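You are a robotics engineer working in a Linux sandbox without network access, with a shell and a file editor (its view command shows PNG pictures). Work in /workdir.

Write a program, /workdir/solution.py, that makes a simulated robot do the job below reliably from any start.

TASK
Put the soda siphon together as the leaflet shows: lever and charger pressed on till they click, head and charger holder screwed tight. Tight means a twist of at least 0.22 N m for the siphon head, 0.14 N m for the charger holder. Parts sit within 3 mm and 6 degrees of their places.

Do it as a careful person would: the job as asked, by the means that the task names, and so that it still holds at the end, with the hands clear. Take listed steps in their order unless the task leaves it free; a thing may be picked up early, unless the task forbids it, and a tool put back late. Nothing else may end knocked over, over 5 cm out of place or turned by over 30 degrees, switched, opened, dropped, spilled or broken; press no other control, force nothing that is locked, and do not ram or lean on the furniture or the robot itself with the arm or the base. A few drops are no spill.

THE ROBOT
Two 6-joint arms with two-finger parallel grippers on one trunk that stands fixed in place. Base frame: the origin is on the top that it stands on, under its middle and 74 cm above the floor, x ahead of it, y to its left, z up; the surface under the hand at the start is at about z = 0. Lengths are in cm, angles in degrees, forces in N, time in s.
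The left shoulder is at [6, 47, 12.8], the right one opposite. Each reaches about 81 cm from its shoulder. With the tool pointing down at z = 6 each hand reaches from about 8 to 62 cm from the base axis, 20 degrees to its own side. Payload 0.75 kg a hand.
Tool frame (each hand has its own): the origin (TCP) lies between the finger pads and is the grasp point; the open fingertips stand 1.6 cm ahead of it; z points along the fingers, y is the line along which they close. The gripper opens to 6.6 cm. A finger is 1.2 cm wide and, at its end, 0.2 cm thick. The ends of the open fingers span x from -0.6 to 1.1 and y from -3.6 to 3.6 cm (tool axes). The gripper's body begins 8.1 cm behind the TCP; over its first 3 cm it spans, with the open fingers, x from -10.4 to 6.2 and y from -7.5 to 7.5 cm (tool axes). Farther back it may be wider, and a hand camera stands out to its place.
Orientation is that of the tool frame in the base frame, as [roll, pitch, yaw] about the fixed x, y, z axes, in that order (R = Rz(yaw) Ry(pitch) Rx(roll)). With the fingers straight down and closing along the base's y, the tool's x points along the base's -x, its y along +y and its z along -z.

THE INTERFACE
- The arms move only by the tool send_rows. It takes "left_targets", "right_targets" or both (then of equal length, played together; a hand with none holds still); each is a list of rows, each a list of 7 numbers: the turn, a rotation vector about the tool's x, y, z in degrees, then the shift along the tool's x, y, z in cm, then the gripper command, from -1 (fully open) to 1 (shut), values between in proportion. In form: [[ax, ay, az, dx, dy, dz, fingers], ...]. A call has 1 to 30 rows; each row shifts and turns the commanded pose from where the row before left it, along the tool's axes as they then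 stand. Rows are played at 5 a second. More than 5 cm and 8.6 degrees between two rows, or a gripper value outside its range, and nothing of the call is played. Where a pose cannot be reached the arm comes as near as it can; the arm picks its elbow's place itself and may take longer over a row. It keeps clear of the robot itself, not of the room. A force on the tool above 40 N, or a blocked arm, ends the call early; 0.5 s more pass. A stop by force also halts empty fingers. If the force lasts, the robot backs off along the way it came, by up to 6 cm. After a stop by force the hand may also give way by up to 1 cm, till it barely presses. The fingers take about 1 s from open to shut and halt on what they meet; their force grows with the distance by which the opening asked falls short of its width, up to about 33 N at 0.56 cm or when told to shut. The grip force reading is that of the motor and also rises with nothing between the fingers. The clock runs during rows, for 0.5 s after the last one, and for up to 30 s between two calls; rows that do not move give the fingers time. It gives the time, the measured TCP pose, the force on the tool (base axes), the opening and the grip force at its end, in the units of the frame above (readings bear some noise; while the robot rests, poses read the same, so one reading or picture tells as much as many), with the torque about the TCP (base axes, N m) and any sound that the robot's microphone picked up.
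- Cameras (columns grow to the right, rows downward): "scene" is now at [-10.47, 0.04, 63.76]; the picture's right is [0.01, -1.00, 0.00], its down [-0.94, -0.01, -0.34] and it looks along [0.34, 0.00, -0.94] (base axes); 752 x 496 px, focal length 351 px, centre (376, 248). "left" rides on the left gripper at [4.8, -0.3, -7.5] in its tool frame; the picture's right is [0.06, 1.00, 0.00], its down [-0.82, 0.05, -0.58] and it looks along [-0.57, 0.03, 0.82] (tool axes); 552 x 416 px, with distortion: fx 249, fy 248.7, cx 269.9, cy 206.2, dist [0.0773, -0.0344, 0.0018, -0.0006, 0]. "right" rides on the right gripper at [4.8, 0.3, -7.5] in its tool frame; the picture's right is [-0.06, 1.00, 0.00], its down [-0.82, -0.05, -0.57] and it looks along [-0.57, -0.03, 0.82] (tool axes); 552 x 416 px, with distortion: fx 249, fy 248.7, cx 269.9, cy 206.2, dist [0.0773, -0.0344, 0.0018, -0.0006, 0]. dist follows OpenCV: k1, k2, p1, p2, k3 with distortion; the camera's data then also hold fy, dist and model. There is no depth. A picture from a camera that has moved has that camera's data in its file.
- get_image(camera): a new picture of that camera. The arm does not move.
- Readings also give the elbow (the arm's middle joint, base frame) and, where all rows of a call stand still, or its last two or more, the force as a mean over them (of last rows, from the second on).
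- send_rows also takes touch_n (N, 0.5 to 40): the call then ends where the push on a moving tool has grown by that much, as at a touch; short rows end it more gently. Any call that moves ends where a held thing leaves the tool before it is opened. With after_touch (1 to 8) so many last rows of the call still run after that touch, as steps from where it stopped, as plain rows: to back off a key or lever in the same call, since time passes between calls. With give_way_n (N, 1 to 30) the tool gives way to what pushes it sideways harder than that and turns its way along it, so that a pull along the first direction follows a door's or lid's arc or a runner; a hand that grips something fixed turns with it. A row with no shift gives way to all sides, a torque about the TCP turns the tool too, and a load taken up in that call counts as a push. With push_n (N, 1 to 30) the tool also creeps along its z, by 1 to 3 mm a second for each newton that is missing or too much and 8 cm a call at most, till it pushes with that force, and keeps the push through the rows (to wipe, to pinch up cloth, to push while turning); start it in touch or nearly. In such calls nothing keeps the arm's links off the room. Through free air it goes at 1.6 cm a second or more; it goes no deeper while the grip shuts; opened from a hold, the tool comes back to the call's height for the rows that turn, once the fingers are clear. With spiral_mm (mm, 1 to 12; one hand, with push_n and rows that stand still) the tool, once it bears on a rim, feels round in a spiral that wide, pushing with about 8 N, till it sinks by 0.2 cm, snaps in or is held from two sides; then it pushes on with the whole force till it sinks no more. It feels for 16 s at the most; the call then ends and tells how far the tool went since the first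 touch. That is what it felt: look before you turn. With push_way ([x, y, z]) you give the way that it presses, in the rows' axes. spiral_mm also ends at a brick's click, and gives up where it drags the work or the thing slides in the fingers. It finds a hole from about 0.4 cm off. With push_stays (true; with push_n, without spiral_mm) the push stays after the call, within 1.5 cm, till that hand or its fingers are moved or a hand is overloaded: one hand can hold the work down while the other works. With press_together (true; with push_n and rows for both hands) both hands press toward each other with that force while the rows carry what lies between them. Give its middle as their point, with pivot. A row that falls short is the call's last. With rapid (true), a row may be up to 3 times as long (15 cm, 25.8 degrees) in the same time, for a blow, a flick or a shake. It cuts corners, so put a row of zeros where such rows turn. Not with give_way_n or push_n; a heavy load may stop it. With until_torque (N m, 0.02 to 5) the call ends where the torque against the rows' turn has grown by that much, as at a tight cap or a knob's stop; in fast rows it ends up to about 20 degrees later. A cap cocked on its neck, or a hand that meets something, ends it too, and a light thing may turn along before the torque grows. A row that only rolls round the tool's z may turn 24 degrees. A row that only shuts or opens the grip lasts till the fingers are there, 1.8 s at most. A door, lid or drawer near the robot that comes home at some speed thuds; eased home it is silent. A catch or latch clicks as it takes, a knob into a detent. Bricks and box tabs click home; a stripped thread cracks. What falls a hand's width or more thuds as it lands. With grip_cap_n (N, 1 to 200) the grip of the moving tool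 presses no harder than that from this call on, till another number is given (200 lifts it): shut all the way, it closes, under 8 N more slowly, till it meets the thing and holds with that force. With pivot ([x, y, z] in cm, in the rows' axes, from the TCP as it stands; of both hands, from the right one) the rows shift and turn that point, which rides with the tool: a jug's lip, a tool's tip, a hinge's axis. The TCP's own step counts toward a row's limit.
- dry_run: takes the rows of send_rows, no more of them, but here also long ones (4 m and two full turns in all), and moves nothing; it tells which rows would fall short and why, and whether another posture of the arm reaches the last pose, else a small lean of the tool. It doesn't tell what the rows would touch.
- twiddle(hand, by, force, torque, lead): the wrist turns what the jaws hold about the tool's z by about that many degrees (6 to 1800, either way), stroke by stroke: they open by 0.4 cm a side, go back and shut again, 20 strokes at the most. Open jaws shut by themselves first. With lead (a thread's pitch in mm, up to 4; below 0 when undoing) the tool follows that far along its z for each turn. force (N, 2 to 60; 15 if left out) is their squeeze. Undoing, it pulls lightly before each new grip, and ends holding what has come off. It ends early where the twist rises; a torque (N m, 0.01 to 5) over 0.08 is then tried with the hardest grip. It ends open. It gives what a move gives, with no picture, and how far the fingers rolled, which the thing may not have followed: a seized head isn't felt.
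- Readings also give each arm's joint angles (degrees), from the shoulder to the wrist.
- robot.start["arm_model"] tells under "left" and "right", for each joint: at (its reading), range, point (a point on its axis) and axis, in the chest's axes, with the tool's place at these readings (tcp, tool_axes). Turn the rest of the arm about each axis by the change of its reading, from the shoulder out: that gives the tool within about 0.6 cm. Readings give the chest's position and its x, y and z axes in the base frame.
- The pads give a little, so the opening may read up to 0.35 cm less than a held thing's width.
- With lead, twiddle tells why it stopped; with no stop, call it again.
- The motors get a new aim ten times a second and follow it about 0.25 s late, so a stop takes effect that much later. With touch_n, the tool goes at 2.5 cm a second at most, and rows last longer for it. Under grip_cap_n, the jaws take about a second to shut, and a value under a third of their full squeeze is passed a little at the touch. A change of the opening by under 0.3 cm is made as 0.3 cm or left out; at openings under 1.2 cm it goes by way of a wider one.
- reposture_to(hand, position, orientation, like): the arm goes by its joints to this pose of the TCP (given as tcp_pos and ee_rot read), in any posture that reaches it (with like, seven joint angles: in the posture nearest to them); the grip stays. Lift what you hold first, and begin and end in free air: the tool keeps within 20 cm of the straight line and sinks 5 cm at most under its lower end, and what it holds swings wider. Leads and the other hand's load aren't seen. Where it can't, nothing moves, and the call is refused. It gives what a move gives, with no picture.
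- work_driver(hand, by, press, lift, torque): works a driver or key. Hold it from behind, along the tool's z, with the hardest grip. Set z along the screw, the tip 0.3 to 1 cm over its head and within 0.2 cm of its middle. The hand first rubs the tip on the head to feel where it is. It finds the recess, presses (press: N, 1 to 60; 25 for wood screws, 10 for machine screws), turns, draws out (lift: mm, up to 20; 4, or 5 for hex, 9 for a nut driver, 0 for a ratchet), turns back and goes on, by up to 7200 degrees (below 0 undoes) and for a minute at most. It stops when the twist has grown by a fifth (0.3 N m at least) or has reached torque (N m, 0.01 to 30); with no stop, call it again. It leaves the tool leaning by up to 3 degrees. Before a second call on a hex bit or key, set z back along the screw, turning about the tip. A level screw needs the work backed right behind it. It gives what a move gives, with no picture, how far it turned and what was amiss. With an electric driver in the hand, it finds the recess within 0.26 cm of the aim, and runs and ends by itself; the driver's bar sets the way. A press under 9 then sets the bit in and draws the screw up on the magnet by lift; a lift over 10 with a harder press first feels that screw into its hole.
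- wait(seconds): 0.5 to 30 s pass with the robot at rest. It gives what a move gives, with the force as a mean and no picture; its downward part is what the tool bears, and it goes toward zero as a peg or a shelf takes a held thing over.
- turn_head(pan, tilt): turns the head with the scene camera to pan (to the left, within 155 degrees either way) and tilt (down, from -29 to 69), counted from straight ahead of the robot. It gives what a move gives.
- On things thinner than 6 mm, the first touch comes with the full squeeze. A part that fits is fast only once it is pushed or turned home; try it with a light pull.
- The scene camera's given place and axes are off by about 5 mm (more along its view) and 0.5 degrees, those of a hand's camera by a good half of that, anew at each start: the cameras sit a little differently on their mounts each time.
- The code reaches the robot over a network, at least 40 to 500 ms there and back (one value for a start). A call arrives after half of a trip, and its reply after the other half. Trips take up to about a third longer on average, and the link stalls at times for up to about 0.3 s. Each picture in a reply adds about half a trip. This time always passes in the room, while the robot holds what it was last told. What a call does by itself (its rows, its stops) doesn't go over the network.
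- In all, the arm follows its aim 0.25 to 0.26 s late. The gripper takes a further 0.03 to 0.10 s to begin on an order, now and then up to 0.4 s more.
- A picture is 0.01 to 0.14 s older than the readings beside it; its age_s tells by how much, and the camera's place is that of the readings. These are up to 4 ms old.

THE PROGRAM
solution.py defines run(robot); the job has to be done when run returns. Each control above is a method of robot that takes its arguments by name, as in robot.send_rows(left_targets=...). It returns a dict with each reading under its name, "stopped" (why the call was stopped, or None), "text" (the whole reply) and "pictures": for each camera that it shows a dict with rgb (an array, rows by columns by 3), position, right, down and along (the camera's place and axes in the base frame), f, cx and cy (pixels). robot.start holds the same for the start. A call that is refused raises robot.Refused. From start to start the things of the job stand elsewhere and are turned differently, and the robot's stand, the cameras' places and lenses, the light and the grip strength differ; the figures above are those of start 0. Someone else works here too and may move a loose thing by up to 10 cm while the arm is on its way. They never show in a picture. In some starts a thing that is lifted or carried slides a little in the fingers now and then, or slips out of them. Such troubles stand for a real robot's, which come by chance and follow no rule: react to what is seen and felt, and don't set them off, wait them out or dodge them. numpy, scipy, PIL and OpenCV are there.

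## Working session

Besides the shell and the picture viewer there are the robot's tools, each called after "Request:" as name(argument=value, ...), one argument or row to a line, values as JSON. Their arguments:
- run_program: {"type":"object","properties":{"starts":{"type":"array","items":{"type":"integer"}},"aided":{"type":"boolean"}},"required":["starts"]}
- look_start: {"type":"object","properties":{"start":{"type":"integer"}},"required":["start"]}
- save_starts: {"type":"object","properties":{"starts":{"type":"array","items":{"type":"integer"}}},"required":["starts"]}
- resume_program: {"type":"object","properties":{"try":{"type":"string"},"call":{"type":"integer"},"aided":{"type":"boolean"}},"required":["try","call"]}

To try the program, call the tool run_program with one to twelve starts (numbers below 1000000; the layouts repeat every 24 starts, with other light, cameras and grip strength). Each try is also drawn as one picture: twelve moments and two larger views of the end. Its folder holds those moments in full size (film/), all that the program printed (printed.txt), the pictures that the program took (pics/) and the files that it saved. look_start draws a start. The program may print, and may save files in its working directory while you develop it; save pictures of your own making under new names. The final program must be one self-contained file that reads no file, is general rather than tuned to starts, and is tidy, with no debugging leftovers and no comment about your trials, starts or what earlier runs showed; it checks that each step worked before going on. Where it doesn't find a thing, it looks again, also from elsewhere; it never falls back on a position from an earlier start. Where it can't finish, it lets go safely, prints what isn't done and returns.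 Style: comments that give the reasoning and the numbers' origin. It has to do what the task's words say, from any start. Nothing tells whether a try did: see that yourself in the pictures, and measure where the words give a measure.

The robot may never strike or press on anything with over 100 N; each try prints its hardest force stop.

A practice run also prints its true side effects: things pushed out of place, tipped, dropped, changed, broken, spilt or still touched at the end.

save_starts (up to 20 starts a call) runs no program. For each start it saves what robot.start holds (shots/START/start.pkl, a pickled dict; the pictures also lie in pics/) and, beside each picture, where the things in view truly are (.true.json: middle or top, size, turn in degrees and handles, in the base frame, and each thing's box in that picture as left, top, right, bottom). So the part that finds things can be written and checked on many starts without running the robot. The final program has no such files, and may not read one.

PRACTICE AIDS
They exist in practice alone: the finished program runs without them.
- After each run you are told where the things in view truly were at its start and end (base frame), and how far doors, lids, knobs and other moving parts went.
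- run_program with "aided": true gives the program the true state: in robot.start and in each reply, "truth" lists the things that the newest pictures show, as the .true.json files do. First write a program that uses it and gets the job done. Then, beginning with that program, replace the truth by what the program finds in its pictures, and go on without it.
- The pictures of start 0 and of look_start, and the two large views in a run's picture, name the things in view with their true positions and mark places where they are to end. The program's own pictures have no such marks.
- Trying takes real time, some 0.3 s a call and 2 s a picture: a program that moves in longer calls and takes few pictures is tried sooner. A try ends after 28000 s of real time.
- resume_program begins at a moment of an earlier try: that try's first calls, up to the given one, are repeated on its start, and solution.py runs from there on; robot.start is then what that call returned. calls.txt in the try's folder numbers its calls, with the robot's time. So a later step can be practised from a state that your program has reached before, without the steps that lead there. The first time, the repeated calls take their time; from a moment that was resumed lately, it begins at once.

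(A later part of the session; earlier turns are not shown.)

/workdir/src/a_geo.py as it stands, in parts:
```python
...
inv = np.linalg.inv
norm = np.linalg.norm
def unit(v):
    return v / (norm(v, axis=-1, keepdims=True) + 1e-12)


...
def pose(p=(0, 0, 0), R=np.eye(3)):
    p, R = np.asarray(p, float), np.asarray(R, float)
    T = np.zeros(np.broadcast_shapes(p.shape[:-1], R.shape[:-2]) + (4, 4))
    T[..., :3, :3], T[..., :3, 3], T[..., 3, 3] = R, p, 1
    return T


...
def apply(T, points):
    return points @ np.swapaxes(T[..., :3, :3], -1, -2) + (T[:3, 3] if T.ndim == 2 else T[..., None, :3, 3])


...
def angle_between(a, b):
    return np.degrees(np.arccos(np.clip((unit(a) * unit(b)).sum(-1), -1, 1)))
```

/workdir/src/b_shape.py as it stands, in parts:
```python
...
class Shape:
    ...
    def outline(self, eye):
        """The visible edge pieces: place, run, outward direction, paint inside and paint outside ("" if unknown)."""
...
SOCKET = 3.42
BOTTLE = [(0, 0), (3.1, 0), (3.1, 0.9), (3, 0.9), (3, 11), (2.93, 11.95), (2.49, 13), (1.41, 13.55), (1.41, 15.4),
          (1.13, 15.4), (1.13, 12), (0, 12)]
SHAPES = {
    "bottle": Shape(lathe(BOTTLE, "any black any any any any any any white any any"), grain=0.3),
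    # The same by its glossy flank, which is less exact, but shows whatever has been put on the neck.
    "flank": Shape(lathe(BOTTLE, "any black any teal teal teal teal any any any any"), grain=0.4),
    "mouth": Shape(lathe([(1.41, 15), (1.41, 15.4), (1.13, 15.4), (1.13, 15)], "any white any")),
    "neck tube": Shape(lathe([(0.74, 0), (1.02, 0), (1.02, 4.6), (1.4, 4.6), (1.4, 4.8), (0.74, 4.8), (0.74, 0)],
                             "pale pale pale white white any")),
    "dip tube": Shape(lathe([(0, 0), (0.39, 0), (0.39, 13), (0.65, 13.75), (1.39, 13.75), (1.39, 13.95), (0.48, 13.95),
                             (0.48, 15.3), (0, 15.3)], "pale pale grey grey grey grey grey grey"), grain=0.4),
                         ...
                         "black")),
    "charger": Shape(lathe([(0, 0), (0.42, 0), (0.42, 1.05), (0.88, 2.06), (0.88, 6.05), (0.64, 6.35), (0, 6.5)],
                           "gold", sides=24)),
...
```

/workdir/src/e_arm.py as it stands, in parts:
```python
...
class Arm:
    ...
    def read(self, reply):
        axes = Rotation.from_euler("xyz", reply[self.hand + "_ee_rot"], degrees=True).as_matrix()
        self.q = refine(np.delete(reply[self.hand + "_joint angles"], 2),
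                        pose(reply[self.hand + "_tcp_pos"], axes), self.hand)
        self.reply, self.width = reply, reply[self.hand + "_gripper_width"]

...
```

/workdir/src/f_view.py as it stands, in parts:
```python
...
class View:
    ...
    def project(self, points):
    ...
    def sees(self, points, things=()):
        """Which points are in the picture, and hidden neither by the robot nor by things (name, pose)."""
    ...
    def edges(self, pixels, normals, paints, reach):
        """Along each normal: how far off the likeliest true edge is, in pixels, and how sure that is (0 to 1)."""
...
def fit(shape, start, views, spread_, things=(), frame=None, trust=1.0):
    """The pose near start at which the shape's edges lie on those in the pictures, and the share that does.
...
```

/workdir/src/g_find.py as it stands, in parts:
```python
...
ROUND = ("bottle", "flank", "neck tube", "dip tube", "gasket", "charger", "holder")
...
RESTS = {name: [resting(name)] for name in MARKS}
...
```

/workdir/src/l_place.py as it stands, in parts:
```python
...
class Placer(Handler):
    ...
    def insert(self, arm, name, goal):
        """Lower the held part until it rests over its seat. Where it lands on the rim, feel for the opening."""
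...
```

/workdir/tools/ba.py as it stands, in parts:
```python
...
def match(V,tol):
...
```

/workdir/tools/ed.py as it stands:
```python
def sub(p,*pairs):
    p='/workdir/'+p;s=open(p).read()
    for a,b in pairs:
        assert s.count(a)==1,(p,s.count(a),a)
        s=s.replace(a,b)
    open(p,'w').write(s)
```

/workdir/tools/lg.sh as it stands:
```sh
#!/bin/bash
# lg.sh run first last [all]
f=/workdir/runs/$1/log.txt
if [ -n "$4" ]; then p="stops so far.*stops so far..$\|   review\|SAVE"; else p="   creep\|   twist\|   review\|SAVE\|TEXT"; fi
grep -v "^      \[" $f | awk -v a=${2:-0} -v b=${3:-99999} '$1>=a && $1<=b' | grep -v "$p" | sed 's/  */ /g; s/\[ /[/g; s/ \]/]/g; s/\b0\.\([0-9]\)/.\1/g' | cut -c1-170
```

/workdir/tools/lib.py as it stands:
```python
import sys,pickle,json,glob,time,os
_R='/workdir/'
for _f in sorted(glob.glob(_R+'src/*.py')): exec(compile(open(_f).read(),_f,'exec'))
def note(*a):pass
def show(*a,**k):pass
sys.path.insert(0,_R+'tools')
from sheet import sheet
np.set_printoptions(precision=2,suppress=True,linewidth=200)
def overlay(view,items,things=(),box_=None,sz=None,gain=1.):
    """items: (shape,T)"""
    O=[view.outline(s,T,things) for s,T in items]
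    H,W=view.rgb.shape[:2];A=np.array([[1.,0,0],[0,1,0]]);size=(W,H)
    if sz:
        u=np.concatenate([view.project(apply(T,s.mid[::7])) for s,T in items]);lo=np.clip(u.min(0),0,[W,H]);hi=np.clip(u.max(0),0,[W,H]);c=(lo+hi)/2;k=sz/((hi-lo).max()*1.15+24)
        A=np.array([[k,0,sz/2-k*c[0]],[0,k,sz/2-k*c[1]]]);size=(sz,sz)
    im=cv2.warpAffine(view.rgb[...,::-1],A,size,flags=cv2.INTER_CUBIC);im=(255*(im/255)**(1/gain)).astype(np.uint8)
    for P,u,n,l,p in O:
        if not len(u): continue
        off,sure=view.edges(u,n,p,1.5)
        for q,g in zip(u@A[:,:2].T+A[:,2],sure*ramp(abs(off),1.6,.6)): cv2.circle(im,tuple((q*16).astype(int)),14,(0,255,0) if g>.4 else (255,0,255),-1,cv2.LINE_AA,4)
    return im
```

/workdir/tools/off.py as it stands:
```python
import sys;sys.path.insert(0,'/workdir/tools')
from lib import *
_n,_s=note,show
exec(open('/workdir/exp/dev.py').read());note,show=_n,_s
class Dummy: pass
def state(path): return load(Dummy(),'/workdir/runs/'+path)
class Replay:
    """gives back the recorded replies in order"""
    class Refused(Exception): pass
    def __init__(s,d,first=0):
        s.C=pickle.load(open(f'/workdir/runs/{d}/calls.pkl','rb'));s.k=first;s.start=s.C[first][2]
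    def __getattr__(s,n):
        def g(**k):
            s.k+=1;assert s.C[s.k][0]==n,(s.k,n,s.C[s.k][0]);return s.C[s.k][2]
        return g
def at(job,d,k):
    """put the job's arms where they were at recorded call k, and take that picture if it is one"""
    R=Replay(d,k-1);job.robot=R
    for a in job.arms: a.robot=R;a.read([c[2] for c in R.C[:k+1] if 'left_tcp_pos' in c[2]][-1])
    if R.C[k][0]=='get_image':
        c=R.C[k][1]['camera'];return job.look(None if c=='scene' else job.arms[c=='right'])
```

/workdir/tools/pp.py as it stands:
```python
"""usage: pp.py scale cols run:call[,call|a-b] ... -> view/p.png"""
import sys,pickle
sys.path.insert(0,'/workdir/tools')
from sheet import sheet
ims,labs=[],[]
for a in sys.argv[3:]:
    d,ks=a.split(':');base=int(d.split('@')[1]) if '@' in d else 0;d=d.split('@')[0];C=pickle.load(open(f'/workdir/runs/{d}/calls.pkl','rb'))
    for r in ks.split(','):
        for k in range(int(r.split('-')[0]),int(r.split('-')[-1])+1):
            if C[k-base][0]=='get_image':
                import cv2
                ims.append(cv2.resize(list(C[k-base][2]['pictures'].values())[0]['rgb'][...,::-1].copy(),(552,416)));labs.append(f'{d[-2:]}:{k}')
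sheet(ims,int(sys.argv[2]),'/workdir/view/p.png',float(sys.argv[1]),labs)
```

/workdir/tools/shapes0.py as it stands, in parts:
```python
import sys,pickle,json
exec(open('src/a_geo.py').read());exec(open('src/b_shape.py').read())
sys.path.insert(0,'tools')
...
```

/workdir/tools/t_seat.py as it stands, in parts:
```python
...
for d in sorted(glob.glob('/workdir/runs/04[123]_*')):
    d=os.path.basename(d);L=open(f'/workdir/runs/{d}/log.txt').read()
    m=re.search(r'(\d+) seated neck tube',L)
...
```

Request:
run_program(
  starts=[140,141,142,143,155,157,161,162],
)

```text
start 140: the program ran to its end; ended at 1602 s after 659 calls; force stops 0; side effects: none; picture: runs/046_start140/film.png
truly, at the start (base frame, cm): soda siphon bottle middle [6.3, -17.6, 7.7], turned 145.0 degrees; neck tube middle [-2.2, 16.7, 2.4], turned 37.0 degrees; dip tube middle [14.0, 17.0, 8.2], turned -78.0 degrees; gasket middle [-5.9, 22.8, 0.4], turned 66.0 degrees; siphon head middle [20.8, -3.8, 2.8], turned 139.0 degrees; siphon lever middle [-9.0, -9.0, 0.9], turned -171.0 degrees; soda charger middle [11.4, -3.0, 0.9], turned 130.0 degrees; charger holder middle [18.9, -25.6, 1.4], turned -95.0 degrees; leaflet middle [38.5, -8.1, 13.3], turned -89.0 degrees; leaflet middle [60.1, -9.0, 13.3], turned 90.0 degrees
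truly, at the end (base frame, cm): soda siphon bottle middle [24.3, 11.6, 7.7], turned 128.0 degrees; siphon head middle [26.4, 10.6, 17.0], turned 32.0 degrees; siphon lever middle [23.1, 13.5, 19.7], turned 32.0 degrees; charger holder middle [27.2, 13.4, 21.5], turned -76.0 degrees; drying block middle [14.0, 17.0, 1.5], turned -78.0 degrees; leaflet middle [38.5, -8.1, 13.3], turned -89.0 degrees
The siphon is put together.

start 141: the program ran to its end; ended at 1600 s after 703 calls; force stops 0; side effects: none; picture: runs/046_start141/film.png
truly, at the start (base frame, cm): soda siphon bottle middle [15.2, -6.6, 7.7], turned -155.0 degrees; neck tube middle [11.4, 18.2, 2.4], turned 126.0 degrees; dip tube middle [24.9, 22.5, 8.2], turned -82.0 degrees; gasket middle [-0.7, 33.9, 0.4], turned 48.0 degrees; siphon head middle [4.3, -23.7, 2.8], turned -143.0 degrees; siphon lever middle [25.6, -7.5, 0.9], turned -160.0 degrees; soda charger middle [10.4, 33.9, 0.9], turned -20.0 degrees; charger holder middle [10.5, 9.7, 1.4], turned 17.0 degrees; leaflet middle [42.5, 5.9, 13.3], turned -92.0 degrees; drying block middle [24.9, 22.5, 1.5], turned -82.0 degrees; leaflet middle [65.1, 6.0, 13.3], turned 90.0 degrees
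truly, at the end (base frame, cm): soda siphon bottle middle [19.1, 9.1, 7.7], turned -118.0 degrees; siphon head middle [20.9, 7.8, 17.0], turned 20.0 degrees; siphon lever middle [18.3, 11.2, 19.7], turned 20.0 degrees; charger holder middle [22.3, 10.3, 21.5], turned 25.0 degrees; drying block middle [24.9, 22.5, 1.5], turned -82.0 degrees
The siphon is put together.

start 142: the program ran to its end; ended at 1367 s after 678 calls; force stops 0; side effects: none; picture: runs/046_start142/film.png
truly, at the start (base frame, cm): soda siphon bottle middle [24.9, -10.7, 7.7], turned -111.0 degrees; neck tube middle [-0.5, 15.2, 2.4], turned 94.0 degrees; dip tube middle [16.5, 28.6, 8.2], turned -94.0 degrees; gasket middle [20.3, 44.5, 0.4], turned -95.0 degrees; siphon head middle [15.4, -27.7, 2.8], turned -174.0 degrees; siphon lever middle [10.3, 6.8, 0.9], turned -170.0 degrees; soda charger middle [16.7, 12.2, 0.9], turned 159.0 degrees; charger holder middle [14.7, -2.1, 1.4], turned -130.0 degrees; leaflet middle [41.3, 2.5, 13.3], turned -88.0 degrees; drying block middle [16.5, 28.6, 1.5], turned -94.0 degrees; leaflet middle [65.1, 6.0, 13.3], turned 90.0 degrees
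truly, at the end (base frame, cm): soda siphon bottle middle [25.6, 15.1, 7.7], turned -126.0 degrees; siphon head middle [27.4, 13.7, 17.0], turned 18.0 degrees; siphon lever middle [24.9, 17.3, 19.7], turned 18.0 degrees; charger holder middle [28.8, 16.2, 21.5], turned -173.0 degrees; drying block middle [16.5, 28.6, 1.5], turned -94.0 degrees
Setback: the gasket is not where it was
The siphon is put together.

start 143: the program ran to its end; ended at 917 s after 491 calls; force stops 0; side effects: none; picture: runs/046_start143/film.png
truly, at the start (base frame, cm): soda siphon bottle middle [10.9, -30.2, 7.7], turned 10.0 degrees; neck tube middle [25.0, 26.8, 2.4], turned 49.0 degrees; dip tube middle [7.5, 16.5, 8.2], turned -108.0 degrees; gasket middle [21.3, 10.6, 0.4], turned -123.0 degrees; siphon head middle [20.2, -2.9, 2.8], turned 58.0 degrees; siphon lever middle [27.0, -27.8, 0.9], turned -160.0 degrees; soda charger middle [18.0, -20.1, 0.9], turned 111.0 degrees; charger holder middle [9.4, -7.6, 1.4], turned 140.0 degrees; leaflet middle [42.9, -4.0, 13.3], turned -88.0 degrees
truly, at the end (base frame, cm): soda siphon bottle middle [29.9, 11.2, 3.0], turned -23.0 degrees; neck tube middle [32.6, 18.6, 2.8], turned -35.0 degrees; dip tube middle [33.6, 21.8, 2.1], turned -14.0 degrees; gasket middle [35.6, 28.3, 1.3], turned -19.0 degrees; siphon head middle [22.9, -1.7, 1.8], turned 74.0 degrees; siphon lever middle [27.0, -27.8, 0.9], turned -160.0 degrees; soda charger middle [18.0, -20.1, 0.9], turned 111.0 degrees; charger holder middle [9.4, -7.6, 1.4], turned 140.0 degrees; drying block middle [7.5, 16.5, 1.5], turned -108.0 degrees
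Setback: the neck tube is not where it was
Setback: the neck tube does not go in
Setback: the neck tube does not go in
Setback: the right arm was stopped: stopped in row 11 (right hand): the held thing left the tool; the commanded pose is now the measured one
~~~~~~~~~~~~~~^^^^^^^^^^^^^
  File "solution.py", line 1531, in recognise
    if not self.retrace(views):
           ~~~~~~~~~~~~^^^^^^^
  File "solution.py", line 1510, in retrace
    loose, old = without(self.things, "bottle", *self.fitted, *self.missing), self.things["bottle"]
                                                                              ~~~~~~~~~~~^^^^^^^^^^
KeyError: 'bottle'

start 155: the program ran to its end; ended at 1456 s after 614 calls; force stops 0; side effects: none; picture: runs/046_start155/film.png
truly, at the start (base frame, cm): soda siphon bottle middle [21.8, 2.5, 7.7], turned 109.0 degrees; neck tube middle [28.8, 29.8, 2.4], turned 21.0 degrees; dip tube middle [15.9, 17.7, 8.2], turned -89.0 degrees; gasket middle [26.7, 13.5, 0.4], turned -166.0 degrees; siphon head middle [21.5, -20.5, 2.8], turned -31.0 degrees; siphon lever middle [26.8, -9.2, 0.9], turned 83.0 degrees; soda charger middle [6.7, 23.2, 0.9], turned -178.0 degrees; charger holder middle [16.6, -9.1, 1.4], turned 178.0 degrees; leaflet middle [42.8, -2.2, 13.3], turned -87.0 degrees; drying block middle [15.9, 17.7, 1.5], turned -89.0 degrees; leaflet middle [65.1, -4.0, 13.3], turned 90.0 degrees
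truly, at the end (base frame, cm): soda siphon bottle middle [3.8, 13.1, 7.7], turned 89.0 degrees; neck tube middle [3.7, 13.1, 13.2], turned -18.0 degrees; dip tube middle [3.7, 13.1, 9.6], turned -162.0 degrees; gasket middle [3.7, 13.2, 16.3], turned 170.0 degrees; siphon head middle [12.3, -22.9, 3.4], turned 17.0 degrees; siphon lever middle [26.8, -9.2, 0.9], turned 83.0 degrees; soda charger middle [6.7, 23.2, 0.9], turned -178.0 degrees; charger holder middle [16.6, -9.1, 1.4], turned 178.0 degrees; drying block middle [15.9, 17.7, 1.5], turned -89.0 degrees
Setback: the left arm was stopped: stopped in row 5 (left hand): the held thing left the tool; the commanded pose is now the measured one
Setback: the neck tube is not where it was
Setback: the left arm was stopped: stopped in row 8 (left hand): the held thing left the tool; the commanded pose is now the measured one
Setback: the head is nowhere to be seen
Setback: the head is nowhere to be seen
Setback: the head is nowhere to be seen
Setback: the head is nowhere to be seen
Setback: the head is nowhere to be seen
Setback: the head is nowhere to be seen
Not done: place the head, screw the head, place the lever, press the lever, place the charger, press the charger, place the holder, screw the holder

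start 157: the program ran to its end; ended at 1332 s after 633 calls; force stops 0; side effects: none; picture: runs/046_start157/film.png
truly, at the start (base frame, cm): soda siphon bottle middle [12.0, 3.6, 7.7], turned -117.0 degrees; neck tube middle [3.6, 27.0, 2.4], turned 149.0 degrees; dip tube middle [20.7, 24.2, 8.2], turned -83.0 degrees; gasket middle [19.1, -7.1, 0.4], turned -10.0 degrees; siphon head middle [15.3, -21.8, 2.8], turned 134.0 degrees; siphon lever middle [4.9, -10.9, 0.9], turned -5.0 degrees; soda charger middle [9.0, -10.7, 0.9], turned -86.0 degrees; charger holder middle [3.5, -25.7, 1.4], turned -10.0 degrees; leaflet middle [42.7, -0.3, 13.3], turned -94.0 degrees; drying block middle [20.7, 24.2, 1.5], turned -83.0 degrees; leaflet middle [65.1, -4.0, 13.3], turned 90.0 degrees
truly, at the end (base frame, cm): soda siphon bottle middle [12.3, 3.8, 7.7], turned -115.0 degrees; siphon head middle [14.2, 2.5, 17.0], turned 22.0 degrees; siphon lever middle [11.4, 5.8, 19.7], turned 22.0 degrees; charger holder middle [15.4, 5.1, 21.5], turned -41.0 degrees; drying block middle [20.7, 24.2, 1.5], turned -83.0 degrees
Setback: the bottle is not where it was
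The siphon is put together.

start 161: the program ran to its end; ended at 1749 s after 777 calls; force stops 0; side effects: none; picture: runs/046_start161/film.png
truly, at the start (base frame, cm): soda siphon bottle middle [19.8, -25.0, 7.7], turned 11.0 degrees; neck tube middle [24.1, 20.6, 2.4], turned 47.0 degrees; dip tube middle [14.2, 16.7, 8.2], turned -101.0 degrees; gasket middle [9.9, -10.2, 0.4], turned -170.0 degrees; siphon head middle [22.0, -5.1, 2.8], turned -59.0 degrees; siphon lever middle [-1.3, -14.2, 0.9], turned -31.0 degrees; soda charger middle [24.6, -15.5, 0.9], turned 100.0 degrees; charger holder middle [8.1, -19.4, 1.4], turned -121.0 degrees; leaflet middle [40.8, 1.5, 13.3], turned -91.0 degrees
truly, at the end (base frame, cm): soda siphon bottle middle [19.2, -25.1, 7.7], turned 6.0 degrees; siphon head middle [18.6, -22.9, 17.0], turned 162.0 degrees; siphon lever middle [18.5, -27.2, 19.7], turned 162.0 degrees; charger holder middle [16.0, -24.1, 21.5], turned 172.0 degrees; drying block middle [14.2, 16.7, 1.5], turned -101.0 degrees
Setback: the bottle is not where it was
Setback: the neck tube does not go in
Setback: the neck tube is not where it was
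The siphon is put together.

start 162: the program ran to its end; ended at 1561 s after 666 calls; force stops 0; side effects: none; picture: runs/046_start162/film.png
truly, at the start (base frame, cm): soda siphon bottle middle [14.8, 28.3, 7.7], turned -180.0 degrees; neck tube middle [12.2, 1.2, 2.4], turned -33.0 degrees; dip tube middle [0.7, 17.8, 8.2], turned -63.0 degrees; gasket middle [-5.0, -11.8, 0.4], turned -75.0 degrees; siphon head middle [1.0, -23.5, 2.8], turned 51.0 degrees; soda charger middle [9.9, -9.7, 0.9], turned 138.0 degrees; charger holder middle [-15.7, -16.7, 1.4], turned 158.0 degrees; drying block middle [0.7, 17.8, 1.5], turned -63.0 degrees
truly, at the end (base frame, cm): soda siphon bottle middle [11.1, 5.3, 7.7], turned 169.0 degrees; siphon head middle [12.9, 3.9, 17.0], turned 21.0 degrees; siphon lever middle [10.3, 7.4, 19.7], turned 21.0 degrees; charger holder middle [14.2, 6.5, 21.5], turned -136.0 degrees; leaflet middle [27.5, -8.8, 13.3], turned -90.0 degrees
Setback: the head is not where it was
The siphon is put together.
```

```bash
cd /workdir; export OMP_NUM_THREADS=1 OPENBLAS_NUM_THREADS=1; cat tools/pecks.sh; tools/pecks.sh 046; echo; tools/lg.sh 046_start143 55 420 | grep -v "vantages\|outlook" | cut -c1-132 | head -100
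```

```text
#!/bin/bash
for d in runs/$1_start*; do echo -n "${d##*start}: "; grep "lowered\|SETBACK" $d/log.txt | sed 's/neck tube/neck/; s/dip tube/dip/; s/\[ */[/g; s/  */ /g' | awk '$2=="SETBACK"{printf " !"; next} {if($3!=p) printf " | %s", substr($3,1,3); p=$3; for(i=4;i<=NF;i++) if ($i ~ /\]$/) {printf " %s", $(i+1); break}}'; echo; done | sed 's/ 0\./ ./g'
140:  | nec 3.31 .63 | dip 12.50 .10 | gas .19 | hea .70 | lev .85 .08 | cha .89 | hol 5.11 .70
141:  | nec 3.47 .67 | dip 12.52 .19 | gas .00 | hea .55 | lev .88 .08 | cha .95 | hol 5.05 1.06
142:  | nec 3.30 .61 | dip 12.46 .14 ! | gas .25 | hea .62 | lev .90 .21 | cha .91 | hol 5.02 .66
143:  ! | nec 4.44 4.43 4.42 4.44 4.46 4.33 4.42 4.35 ! 4.08 4.36 4.37 4.37 4.32 4.37 4.37 4.29 ! 4.31 4.40 4.33 4.48 4.43 4.48 4.46 3.43 1.05 | dip 12.58 .12 | gas .26 !
155:  ! ! | nec 3.47 .71 | dip 12.57 .12 | gas .23 ! ! ! ! ! ! !
157:  | nec 3.45 .59 | dip 12.56 .10 | gas .14 | hea 1.00 | lev .99 .08 ! | cha .80 | hol 5.09 .75
161:  ! | nec 4.31 4.29 4.32 4.35 4.33 4.33 4.36 4.27 ! ! 3.38 .61 | dip 12.58 .18 | gas .21 | hea .69 | lev .63 .85 .79 .89 .79 .21 | cha .76 | hol 5.08 .70
162:  | nec 3.40 .65 | dip 12.62 .20 | gas .27 ! | hea .76 | lev .80 .16 | cha .80 | hol 5.05 .54

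 55 STEP place neck tube 118.30
 55 move bottle 31.46 [14.4 6. 0.]
 55 take bottle .97 right [76.56 -49.56 132.79 -1.57 80.58 2.81] [-.26 -0. -.97] (0, 0, 14.5)
 57 sighted bottle .83 [.03 -.17 .2 0. 0. -0.]
 59 sighted bottle .86 [0. -.06 -0. 0. 0. -0.]
 59 sighted bottle .83 [.01 .06 -.04 0. 0. -0.]
 65 grip bottle 2.96 33.00
 68 in hand bottle .76 .75 .78 [-.1 .06 .01 -.43 -.5 .15] [.13 -.01 -.06 0. .43 -.08]
 76 sighted bottle .82 [0. -.44 .18 0. -0. 0.]
 78 take neck tube 2.28 left [46.72 -11.59 125.34 2.18 65.24 -90.02] [0. -0. -1.] (0, 0, 4.7)
 80 sighted neck tube .00 [0. 0. 0. 0. 0. 0.]
 80 SETBACK the neck tube is not where it was
 91 find neck tube .82 [31.27 20.83 .98] [-.92 .38 .08]
 91 STEP place neck tube 257.00
 91 take neck tube 10.29 left [67.57 -16.03 147.34 -43.63 32.17 -100.98] [-.79 -0. -.61] (0, 0, 4.7)
 94 sighted neck tube .80 [.06 -.03 -.23 0. 0. .13]
 96 sighted neck tube .78 [-.01 .03 -.07 0. 0. .02]
 96 sighted neck tube .74 [.02 -.02 -.03 0. 0. -.03]
102 grip neck tube 2.67 22.70
104 in hand neck tube .60 .59 .62 [-.22 -.01 .03 .29 -1.29 -.15] [0. -0. -.01 .25 .02 .09]
107 in hand neck tube .53 .44 .45 [.02 -0. -.06 .02 1.4 -.03] [0. -0. -0. .26 .71 .02]
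109 in hand neck tube .53 .48 .49 [0. -0. -.01 .04 .28 -.05] [-0. -.01 -.01 .3 0. -.02]
111 in hand neck tube .52 .45 .51 [0. -0. -.01 .02 .07 -.03] [.07 -.02 -.47 .19 1.15 -.23]
112 sighted bottle .65 [.01 .48 -.03 -0. 0. 0.]
119 lowered neck tube [0. 0.] 4.44 [.17 .01] [-.92 .21 .31]
121 in hand neck tube .45 .29 .34 [0. -0. -.01 .01 .01 -.03] [-.03 -0. .1 .1 -5.22 0.]
128 lowered neck tube [-.07 -0.] 4.43 [.13 -.02] [-1.04 .41 .36]
130 in hand neck tube .40 .20 .45 [.01 -0. -.03 -.01 -.17 0.] [.08 -.02 -.55 .05 1.82 -.06]
136 lowered neck tube [-.15 -0.] 4.42 [-0. .06] [-.76 .68 -.03]
138 in hand neck tube .33 .17 .46 [.01 0. -.03 -.03 .26 .03] [.12 -.03 -.6 .13 2.26 -.21]
144 lowered neck tube [-.22 -.04] 4.44 [-.02 -.02] [-.97 .54 .23]
146 in hand neck tube .30 .16 .40 [.03 -0. .02 -.02 -.42 -.03] [.17 -.04 -.16 .34 -4.47 -.29]
153 lowered neck tube [-.3 .07] 4.46 [-.08 .1] [-1.24 .59 .25]
155 in hand neck tube .39 .39 .44 [.27 -.02 -.2 -.02 .94 -.1] [-.12 -.03 -.47 .25 2.25 -.34]
162 lowered neck tube [-.34 0.] 4.33 [-.14 .02] [-.93 .56 .2]
164 in hand neck tube .32 .25 .33 [-.16 0. .1 .07 -.72 -.04] [.27 -.03 -.38 .23 3.59 -.33]
170 lowered neck tube [0. -.22] 4.42 [.17 -.24] [-.77 .27 .03]
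172 in hand neck tube .33 .28 .36 [.02 -.01 -.05 .04 .22 -.06] [.04 -.01 -.15 .16 1.07 -.08]
179 lowered neck tube [.11 .22] 4.35 [.36 .26] [-1.21 .31 -.17]
179 SETBACK the neck tube does not go in
183 in hand neck tube .35 .35 .80 [.03 -0. -0. .02 .47 .04] [.15 -.02 -.48 .13 4.08 -.09]
194 sighted neck tube .71 [-.2 -.39 -.16 0. 0. 0.]
197 STEP place neck tube 434.70
197 take neck tube 3.75 left [72.99 35.88 62.93 4.28 56.01 -8.09] [-.41 0. -.91] (0, 0, 4.7)
200 sighted neck tube .80 [.25 .21 -.11 -0. 0. 0.]
202 sighted neck tube .73 [.02 -.07 -.04 -0. 0. -0.]
202 sighted neck tube .76 [-0. .01 -.01 -0. -0. 0.]
208 grip neck tube 2.64 22.00
210 in hand neck tube .75 .75 .77 [.09 -.08 -.16 .87 -1.48 -.35] [0. -.01 -.05 .13 -.52 -.05]
212 in hand neck tube .71 .71 .74 [-0. 0. .02 -.11 .12 .04] [.01 -0. -.07 .11 -.62 -.03]
214 in hand neck tube .68 .67 .68 [.01 .01 0. -.09 .13 .05] [0. -.01 -.07 .13 -.69 -.04]
216 in hand neck tube .72 .68 .71 [-0. -.01 -.02 .12 -.2 -.05] [0. -.01 -.05 .2 -.47 -.08]
217 sighted bottle .77 [-.07 -.17 -0. -0. -0. 0.]
226 lowered neck tube [0. 0.] 4.08 [.3 .02] [-1.33 -.53 -.27]
228 in hand neck tube .64 .50 .73 [0. .01 .02 -.03 .21 .02] [.15 .01 -.13 -.04 1.55 .05]
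236 lowered neck tube [-.07 -0.] 4.36 [.04 -.01] [-1.81 -.2 .1]
238 in hand neck tube .65 .55 .74 [.03 0. .01 -.03 .62 .04] [.09 .01 -.06 -.12 1.26 .1]
246 lowered neck tube [-.19 0.] 4.37 [-.07 .02] [-1.52 -.17 -.31]
248 in hand neck tube .66 .57 .72 [.02 .01 0. -.01 .42 .05] [.07 .01 -.06 -.08 .86 .1]
256 lowered neck tube [-.26 -.04] 4.37 [-.18 -.06] [-1.52 -.27 .04]
258 in hand neck tube .72 .70 .73 [.01 -0. -0. -.03 .23 .04] [.02 -.01 -.01 .05 .35 .01]
264 lowered neck tube [-.26 .11] 4.32 [.09 .07] [-1.16 -.14 -.07]
266 in hand neck tube .60 .40 .71 [0. 0. .04 .04 .36 .01] [.28 .02 -.2 -.13 4.1 .2]
275 lowered neck tube [.07 -.19] 4.37 [.26 -.23] [-1.88 -.2 .03]
277 in hand neck tube .63 .52 .70 [.04 0. -.01 .03 .66 .04] [.09 .01 -.08 -.03 1.42 .13]
286 lowered neck tube [0. -.22] 4.37 [.1 -.27] [-2.1 -.32 -.18]
288 in hand neck tube .71 .69 .70 [.01 -.01 -.01 .1 .07 -.02] [.01 -.01 -.01 .1 .09 .03]
294 lowered neck tube [.04 .22] 4.29 [.32 .27] [-.96 -.48 -0.]
294 SETBACK the neck tube does not go in
298 STEP place neck tube 583.00
300 in hand neck tube .58 .39 .68 [.01 -.01 .02 -0. .5 -.03] [.27 -.14 -.32 1.1 3.08 -.78]
302 in hand neck tube .71 .71 .71 [-0. -.01 0. .12 -.09 -.03] [-0. -0. 0. .1 -.06 .04]
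304 in hand neck tube .71 .70 .69 [0. 0. 0. -.01 .03 .01] [0. 0. -.01 .04 .05 .1]
305 sighted bottle .74 [.1 .02 -.02 -0. 0. -0.]
312 lowered neck tube [0. 0.] 4.31 [.31 .01] [-.68 .21 -.23]
314 in hand neck tube .60 .35 .68 [0. 0. .02 0. .37 .02] [.21 .01 -.24 -0. 3.54 .15]
323 lowered neck tube [-.07 -0.] 4.40 [.14 -.06] [-1.64 .03 -.01]
325 in hand neck tube .56 .38 .66 [.02 -.01 .01 .13 .81 -.03] [.1 -.01 -.14 .16 1.58 -.02]
334 lowered neck tube [-.11 0.] 4.33 [.14 0.] [-1.93 -.17 -.27]
336 in hand neck tube .45 .30 .77 [.01 -.02 -.06 -.01 .24 .01] [.13 -.18 -.3 1.78 2.63 -1.63]
345 lowered neck tube [-.22 0.] 4.48 [-.01 -0.] [-1.94 -.25 .11]
347 in hand neck tube .64 .60 .71 [.06 -.01 -.07 .18 .95 -.1] [.06 -.02 -.08 .24 1.73 -.08]
353 lowered neck tube [-.26 0.] 4.43 [-.04 .07] [-.98 .21 -.12]
355 in hand neck tube .56 .38 .58 [.04 -0. -.07 -.04 .29 .01] [.1 -.01 -.21 .15 2.5 -.04]
361 lowered neck tube [-.3 -.04] 4.48 [-.1 -.01] [-.85 .29 .07]
363 in hand neck tube .50 .39 .45 [.01 -.01 -.01 .08 .21 -.04] [.08 -.02 -.49 .19 2.29 -.25]
369 lowered neck tube [-.34 .04] 4.46 [-.13 -0.] [-.84 .35 .06]
371 in hand neck tube .45 .31 .39 [.01 -0. -.02 .03 .28 -.03] [.1 -.02 -.59 .03 2.36 -.14]
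379 lowered neck tube [.34 -.07] 3.43 [.36 -.07] [.02 .04 -.13]
380 in hand neck tube .41 .26 .34 [0. -0. -.01 -0. 0. -0.] [-.77 .07 -.61 .26 -5.37 .14]
385 lowered neck tube [.17 -.04] 1.05 [.36 -.01] [-.85 .53 .07]
389 seated neck tube .58 [-.01 -.06 -.09 -.63 .3 -0.]
392 STEP place dip tube 718.50
392 take dip tube 1.97 left [88.59 -16.53 109.83 .03 78.54 12.08] [-.13 -0. -.99] (0, 0, 14.7)
394 sighted dip tube .76 [-.01 .04 .02 -0. 0. 0.]
396 sighted dip tube .78 [-.01 -.01 .01 -0. 0. 0.]
396 sighted dip tube .79 [-0. .02 .03 -0. 0. 0.]
402 grip dip tube .87 22.10
404 in hand dip tube .89 .89 .89 [-.05 -.06 .06 .32 -.2 -.04] [-.01 0. .07 .02 .06 .01]
406 in hand dip tube .75 .57 .51 [-.01 .01 .03 -.03 .04 0.] [-.03 .02 .23 -.1 .3 .04]
```

```bash
cd /workdir; export OMP_NUM_THREADS=1 OPENBLAS_NUM_THREADS=1; cat > tools/t_radii.py <<'E'
import sys;sys.path.insert(0,'/workdir/tools')
from off import *
from scipy.optimize import least_squares
def circles(views,c,rings):
    """rings: (r,dz,paint,sign) ; least squares for centre and radii"""
    a=np.radians(np.arange(0,360,4));D=np.c_[np.cos(a),np.sin(a),0*a]
    x=np.r_[c,[r[0] for r in rings]]
    for span in (3,2,1.5):
        obs=[]
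        for v in views:
            for j,(r,dz,paint,sg) in enumerate(rings):
                P=x[:3]+dz*Z+x[3+j]*D;ok=v.sees(P);u=v.project(P);n=v.project(P+.02*sg*D)-u;t=v.project(P+.02*np.cross(Z,D))-u
                m=unit(t[:,::-1]*(1,-1));m*=np.sign((m*n).sum(1))[:,None]
                if ok.sum()<10: continue
                off,sure=v.edges(u[ok],m[ok],np.array([paint]*ok.sum()),span);g=sure>.6
                obs.append((v,j,dz,D[ok][g],(u[ok]+off[:,None]*m[ok])[g],m[ok][g]))
        f=lambda x:np.concatenate([((v.project(x[:3]+dz*Z+x[3+j]*d)-u)*m).sum(1) for v,j,dz,d,u,m in obs])
        s=least_squares(f,x,loss='cauchy',f_scale=.4);x=s.x
    return x,np.median(abs(s.fun)),len(s.fun)
CASE={'mouth':('neck tube','bottle',10,15.4,[(1.41,0,'white',1),(1.13,0,'white',-1)]),
      'flange':('dip tube','neck tube',9,15.6,[(1.4,0,'white',1),(.74,0,'white',-1)]),
      'gasket':('head','gasket',7,16.6,[(1.34,-.0,'red',1),(.56,0,'red',-1)])}
held,base,left,h,rings=CASE[sys.argv[1]];R=[]
for d in sorted(glob.glob('/workdir/runs/04[236]_*')):
    d=os.path.basename(d);L=open(f'/workdir/runs/{d}/log.txt').read().split('\n')
    if not os.path.exists(f'/workdir/runs/{d}/state_{left}_0.pkl'): continue
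    i=[n for n,l in enumerate(L) if f'vantages' in l and f'in hand {held}' in L[n-1]]
    if not i: continue
    i=i[-1];ks=[int(l.split()[0]) for l in L[i-1:i+3] if f'in hand {held}' in l]
    if len(ks)<3: continue
    job=state(f'{d}/state_{left}_0.pkl');V=[at(job,d,k) for k in ks];B=job.things['bottle']
    c=B[:3,3]*(1,1,0)+h*Z
    if angle_between(V[0].eye-c,Z)>35: continue
    x,med,n=circles(V[1:],c+B[2,3]*Z,rings);base_=norm(V[1].eye-V[2].eye)
    R.append(np.r_[x[2]-h,x[3:],x[3:].mean(),B[2,3],base_]);print(d,R[-1].round(3),'%.2f'%med,n)
R=np.array(R);np.set_printoptions(precision=3);print(np.median(R,0),R.std(0))
E
python3 tools/t_radii.py mouth | tail -14; python3 tools/t_radii.py flange | tail -8
```

```text
043_start131 [0.04 1.44 1.15 1.29 0.15 4.96] 0.12 303
043_start132 [0.03 1.44 1.15 1.29 0.01 7.93] 0.10 337
043_start133 [0.1  1.44 1.15 1.29 0.17 8.25] 0.24 316
043_start134 [-0.03  1.45  1.15  1.3   0.16  5.2 ] 0.22 337
043_start136 [0.11 1.43 1.14 1.29 0.17 4.88] 0.15 296
043_start139 [ 0.04  1.44  1.16  1.3   0.08 10.38] 0.25 297
046_start140 [0.08 1.44 1.15 1.29 0.11 9.96] 0.19 325
046_start141 [0.14 1.44 1.14 1.29 0.23 4.72] 0.09 318
046_start142 [0.02 1.44 1.16 1.3  0.09 8.3 ] 0.15 320
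046_start155 [0.16 1.43 1.13 1.28 0.12 5.02] 0.24 327
046_start157 [0.12 1.44 1.14 1.29 0.2  5.04] 0.14 325
046_start161 [0.15 1.43 1.12 1.28 0.17 4.93] 0.15 297
046_start162 [0.03 1.43 1.14 1.29 0.06 8.33] 0.14 324
[0.076 1.439 1.147 1.294 0.142 8.11 ] [0.053 0.006 0.009 0.006 0.058 2.061]
046_start141 [-0.07  1.45  0.73  1.09  0.23  5.65] 0.26 329
046_start142 [-0.07  1.44  0.73  1.09  0.09  4.92] 0.31 335
046_start143 [-0.2   1.44  0.74  1.09  0.13  5.11] 0.11 333
046_start155 [0.02 1.44 0.71 1.07 0.12 6.05] 0.16 324
046_start157 [-0.1   1.45  0.72  1.08  0.2   5.11] 0.15 328
046_start161 [-0.01  1.44  0.72  1.08  0.17  5.06] 0.13 297
046_start162 [-0.14  1.44  0.72  1.08  0.06  5.  ] 0.21 333
[-0.049  1.438  0.725  1.082  0.139  5.057] [0.102 0.007 0.111 0.056 0.055 1.307]
```

```bash
cd /workdir; export OMP_NUM_THREADS=1 OPENBLAS_NUM_THREADS=1; python3 - <<'E'
import sys;sys.path.insert(0,'tools')
from ed import sub
sub('src/b_shape.py',('''(2.49, 13), (1.41, 13.55), (1.41, 15.4),
          (1.13, 15.4), (1.13, 12), (0, 12)]''','''(2.49, 13), (1.44, 13.55), (1.44, 15.4),
          (1.15, 15.4), (1.15, 12), (0, 12)]'''),('[(1.41, 15), (1.41, 15.4), (1.13, 15.4), (1.13, 15)]','[(1.44, 15), (1.44, 15.4), (1.15, 15.4), (1.15, 15)]'),
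('[(0.74, 0), (1.02, 0), (1.02, 4.6), (1.4, 4.6), (1.4, 4.8), (0.74, 4.8), (0.74, 0)]','[(0.72, 0), (1.02, 0), (1.02, 4.6), (1.44, 4.6), (1.44, 4.8), (0.72, 4.8), (0.72, 0)]'))
E
cat > tools/t_bias.py <<'E'
import sys;sys.path.insert(0,'/workdir/tools')
from off import *
# how far along the line of sight each part is found from its place on the table, in the two views before it is taken
R={}
for d in sorted(glob.glob('/workdir/runs/04[36]_*')):
    d=os.path.basename(d);L=open(f'/workdir/runs/{d}/log.txt').read().split('\n')
    job=state(f'{d}/state_11_0.pkl');done=set()
    for n,l in enumerate(L):
        m=re.match(r' *\d+ take (.*?) \d',l)
        if not m or m[1] in done or (len(sys.argv)>1 and m[1] not in sys.argv[1:]): continue
        name=m[1];done.add(name);S=[x for x in L[n+1:n+5] if 'sighted '+name in x]
        if len(S)<3 or name not in job.things: continue
        V=[at(job,d,int(x.split()[0])) for x in S[:2]];T=job.things[name]
        yaw=3 if name not in ROUND or abs(T[2,2])<.9 else .01
        T2,s=fit(SHAPES[name],T,V,(.4,.4,.4,.01,.01,yaw),[t for t in job.things.items() if t[0]!=name],pose(apply(T,SHAPES[name].centre)))
        if s>.5: R.setdefault(name,[]).append((T2[2,3]-RESTS[name][0][2,3],s))
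for n,r in R.items(): r=np.array(r);print(n,len(r),'z %.3f +- %.3f share %.2f'%(np.median(r[:,0]),r[:,0].std(),r[:,1].mean()))
E
python3 tools/t_bias.py
```

```text
bottle 11 z 0.027 +- 0.040 share 0.79
neck tube 14 z -0.199 +- 0.062 share 0.75
dip tube 16 z -0.146 +- 0.103 share 0.68
gasket 16 z 0.049 +- 0.080 share 0.89
head 13 z -0.021 +- 0.079 share 0.73
lever 12 z -0.107 +- 0.144 share 0.88
charger 13 z 0.149 +- 0.079 share 0.84
holder 11 z -0.051 +- 0.068 share 0.70
```

```bash
cd /workdir; export OMP_NUM_THREADS=1 OPENBLAS_NUM_THREADS=1; cat > tools/t_edges.py <<'E'
import sys;sys.path.insert(0,'/workdir/tools')
from off import *
# mean outward offset (cm) of each kind of edge, with the part held on the table
R={};names=sys.argv[1:]
for d in sorted(glob.glob('/workdir/runs/04[236]_*')):
    d=os.path.basename(d);L=open(f'/workdir/runs/{d}/log.txt').read().split('\n')
    job=state(f'{d}/state_11_0.pkl');done=set()
    for n,l in enumerate(L):
        m=re.match(r' *\d+ take (.*?) \d',l)
        if not m or m[1] in done or m[1] not in names: continue
        name=m[1];done.add(name);S=[x for x in L[n+1:n+5] if 'sighted '+name in x]
        if len(S)<3 or name not in job.things: continue
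        V=[at(job,d,int(x.split()[0])) for x in S[:2]];T=job.things[name].copy();T[2,3]=RESTS[name][0][2,3]
        yaw=3 if name not in ROUND or abs(T[2,2])<.9 else .01;oth=[t for t in job.things.items() if t[0]!=name]
        T2,s=fit(SHAPES[name],T,V,(.4,.4,.005,.01,.01,yaw),oth,pose(apply(T,SHAPES[name].centre)))
        if s<.5: continue
        for v in V:
            P,u,nn,ln,p=v.outline(SHAPES[name],T2,oth);off,sure=v.edges(u,nn,p,2);loc=apply(inv(T2),P)
            for q,o,su,w,nv in zip(loc,off,sure,P,nn):
                if su>.6:
                    r,z=norm(q[:2]),q[2];ring_=min(abs(z-np.unique(SHAPES[name].quads[...,2].round(3))))<1e-3
                    R.setdefault((name,round(r,1),round(z,2) if ring_ else 'side %d'%(z//2*2)),[]).append((o,o*norm(w-v.eye)/249))
for k,r in sorted(R.items(),key=str):
    if len(r)>60: print(k,len(r),np.median(r,0).round(3).tolist())
E
python3 tools/t_edges.py "neck tube" "dip tube" charger bottle gasket
```

```text
('bottle', np.float64(1.1), np.float64(15.4)) 1035 [-0.115, -0.006]
('bottle', np.float64(1.4), np.float64(15.4)) 925 [0.072, 0.003]
('bottle', np.float64(3.1), np.float64(0.0)) 111 [0.896, 0.096]
('bottle', np.float64(3.1), np.float64(0.9)) 117 [0.69, 0.07]
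('charger', np.float64(0.4), 'side 0') 223 [0.048, 0.003]
('charger', np.float64(0.4), np.float64(0.0)) 393 [0.265, 0.016]
('charger', np.float64(0.5), 'side 0') 62 [0.313, 0.018]
('charger', np.float64(0.6), 'side 0') 69 [0.467, 0.023]
('charger', np.float64(0.6), np.float64(6.35)) 244 [0.347, 0.016]
('charger', np.float64(0.7), 'side 0') 67 [0.491, 0.027]
('charger', np.float64(0.7), 'side 6') 70 [0.909, 0.045]
('charger', np.float64(0.8), 'side 0') 67 [0.54, 0.031]
('charger', np.float64(0.8), 'side 6') 71 [0.86, 0.045]
('charger', np.float64(0.9), 'side 2') 598 [0.264, 0.014]
('charger', np.float64(0.9), 'side 4') 610 [0.351, 0.018]
('charger', np.float64(0.9), np.float64(2.06)) 101 [0.195, 0.01]
('charger', np.float64(0.9), np.float64(6.05)) 92 [0.166, 0.008]
('dip tube', np.float64(0.4), 'side 2') 372 [-0.154, -0.015]
('dip tube', np.float64(0.4), 'side 4') 454 [0.102, 0.009]
('dip tube', np.float64(0.4), 'side 6') 451 [0.07, 0.006]
('dip tube', np.float64(0.4), 'side 8') 426 [0.022, 0.001]
('dip tube', np.float64(0.5), np.float64(15.3)) 227 [0.358, 0.016]
('dip tube', np.float64(1.4), 'side 12') 92 [-0.448, -0.023]
('dip tube', np.float64(1.4), np.float64(13.75)) 541 [-0.146, -0.008]
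('dip tube', np.float64(1.4), np.float64(13.95)) 766 [-0.152, -0.009]
('gasket', np.float64(0.6), np.float64(0.8)) 483 [0.111, 0.006]
('gasket', np.float64(1.3), 'side 0') 270 [0.615, 0.032]
('gasket', np.float64(1.3), np.float64(-0.0)) 544 [0.264, 0.014]
('gasket', np.float64(1.3), np.float64(0.8)) 988 [0.361, 0.019]
('neck tube', np.float64(0.7), np.float64(4.8)) 1465 [-0.204, -0.011]
('neck tube', np.float64(1.0), 'side 0') 264 [0.014, 0.001]
('neck tube', np.float64(1.0), 'side 2') 63 [-0.202, -0.013]
('neck tube', np.float64(1.0), np.float64(-0.0)) 375 [-0.608, -0.042]
('neck tube', np.float64(1.4), 'side 4') 92 [-1.213, -0.065]
('neck tube', np.float64(1.4), np.float64(4.6)) 389 [-1.411, -0.072]
('neck tube', np.float64(1.4), np.float64(4.8)) 894 [-0.568, -0.03]
```

```bash
cd /workdir; export OMP_NUM_THREADS=1 OPENBLAS_NUM_THREADS=1; python3 - <<'E'
import sys;sys.path.insert(0,'tools')
from ed import sub
sub('src/b_shape.py',('[(0.72, 0), (1.02, 0), (1.02, 4.6), (1.44, 4.6), (1.44, 4.8), (0.72, 4.8), (0.72, 0)]','[(0.73, 0), (1, 0), (1, 4.66), (1.39, 4.66), (1.39, 4.8), (0.73, 4.8), (0.73, 0)]'),
('(1.39, 13.75), (1.39, 13.95)','(1.37, 13.75), (1.37, 13.95)'),
('(0.42, 0), (0.42, 1.05), (0.88, 2.06), (0.88, 6.05), (0.64, 6.35), (0, 6.5)','(0.42, 0), (0.42, 1.02), (0.89, 2.02), (0.89, 6.08), (0.65, 6.37), (0, 6.5)'))
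E
python3 tools/t_bias.py "neck tube" "dip tube" charger; python3 tools/t_edges.py "neck tube"; tools/lg.sh 046_start143 470 520 | grep -v "vantages\|outlook" | cut -c1-150; python3 tools/pp.py 0.55 4 046_start143:78-84,470-492
```

```text
neck tube 13 z -0.028 +- 0.083 share 0.85
dip tube 17 z 0.009 +- 0.101 share 0.67
charger 13 z 0.080 +- 0.077 share 0.85
('neck tube', np.float64(0.7), np.float64(4.8)) 1464 [-0.021, -0.001]
('neck tube', np.float64(1.0), 'side 0') 355 [0.46, 0.029]
('neck tube', np.float64(1.0), 'side 2') 72 [0.167, 0.009]
('neck tube', np.float64(1.0), np.float64(0.0)) 387 [-0.098, -0.006]
('neck tube', np.float64(1.4), 'side 4') 92 [-0.083, -0.004]
('neck tube', np.float64(1.4), np.float64(4.66)) 520 [-0.141, -0.008]
('neck tube', np.float64(1.4), np.float64(4.8)) 891 [0.136, 0.007]
471 sighted gasket .83 [-.03 -.2 -.08 -0. -0. -0.]
473 sighted gasket .80 [.02 .04 -.05 0. 0. -0.]
473 sighted gasket .82 [-.01 0. -0. -0. -0. -0.]
477 grip bottle 2.96 33.10
479 SETBACK the right arm was stopped: stopped in row 11 (right hand): the held thing left the tool; the commanded pose is now the measured one
491 Traceback (most recent call last):Traceback (most recent call last):
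  File "/workdir/tools/pp.py", line 10, in <module>
    if C[k-base][0]=='get_image':
       ~^^^^^^^^
IndexError: list index out of range
```

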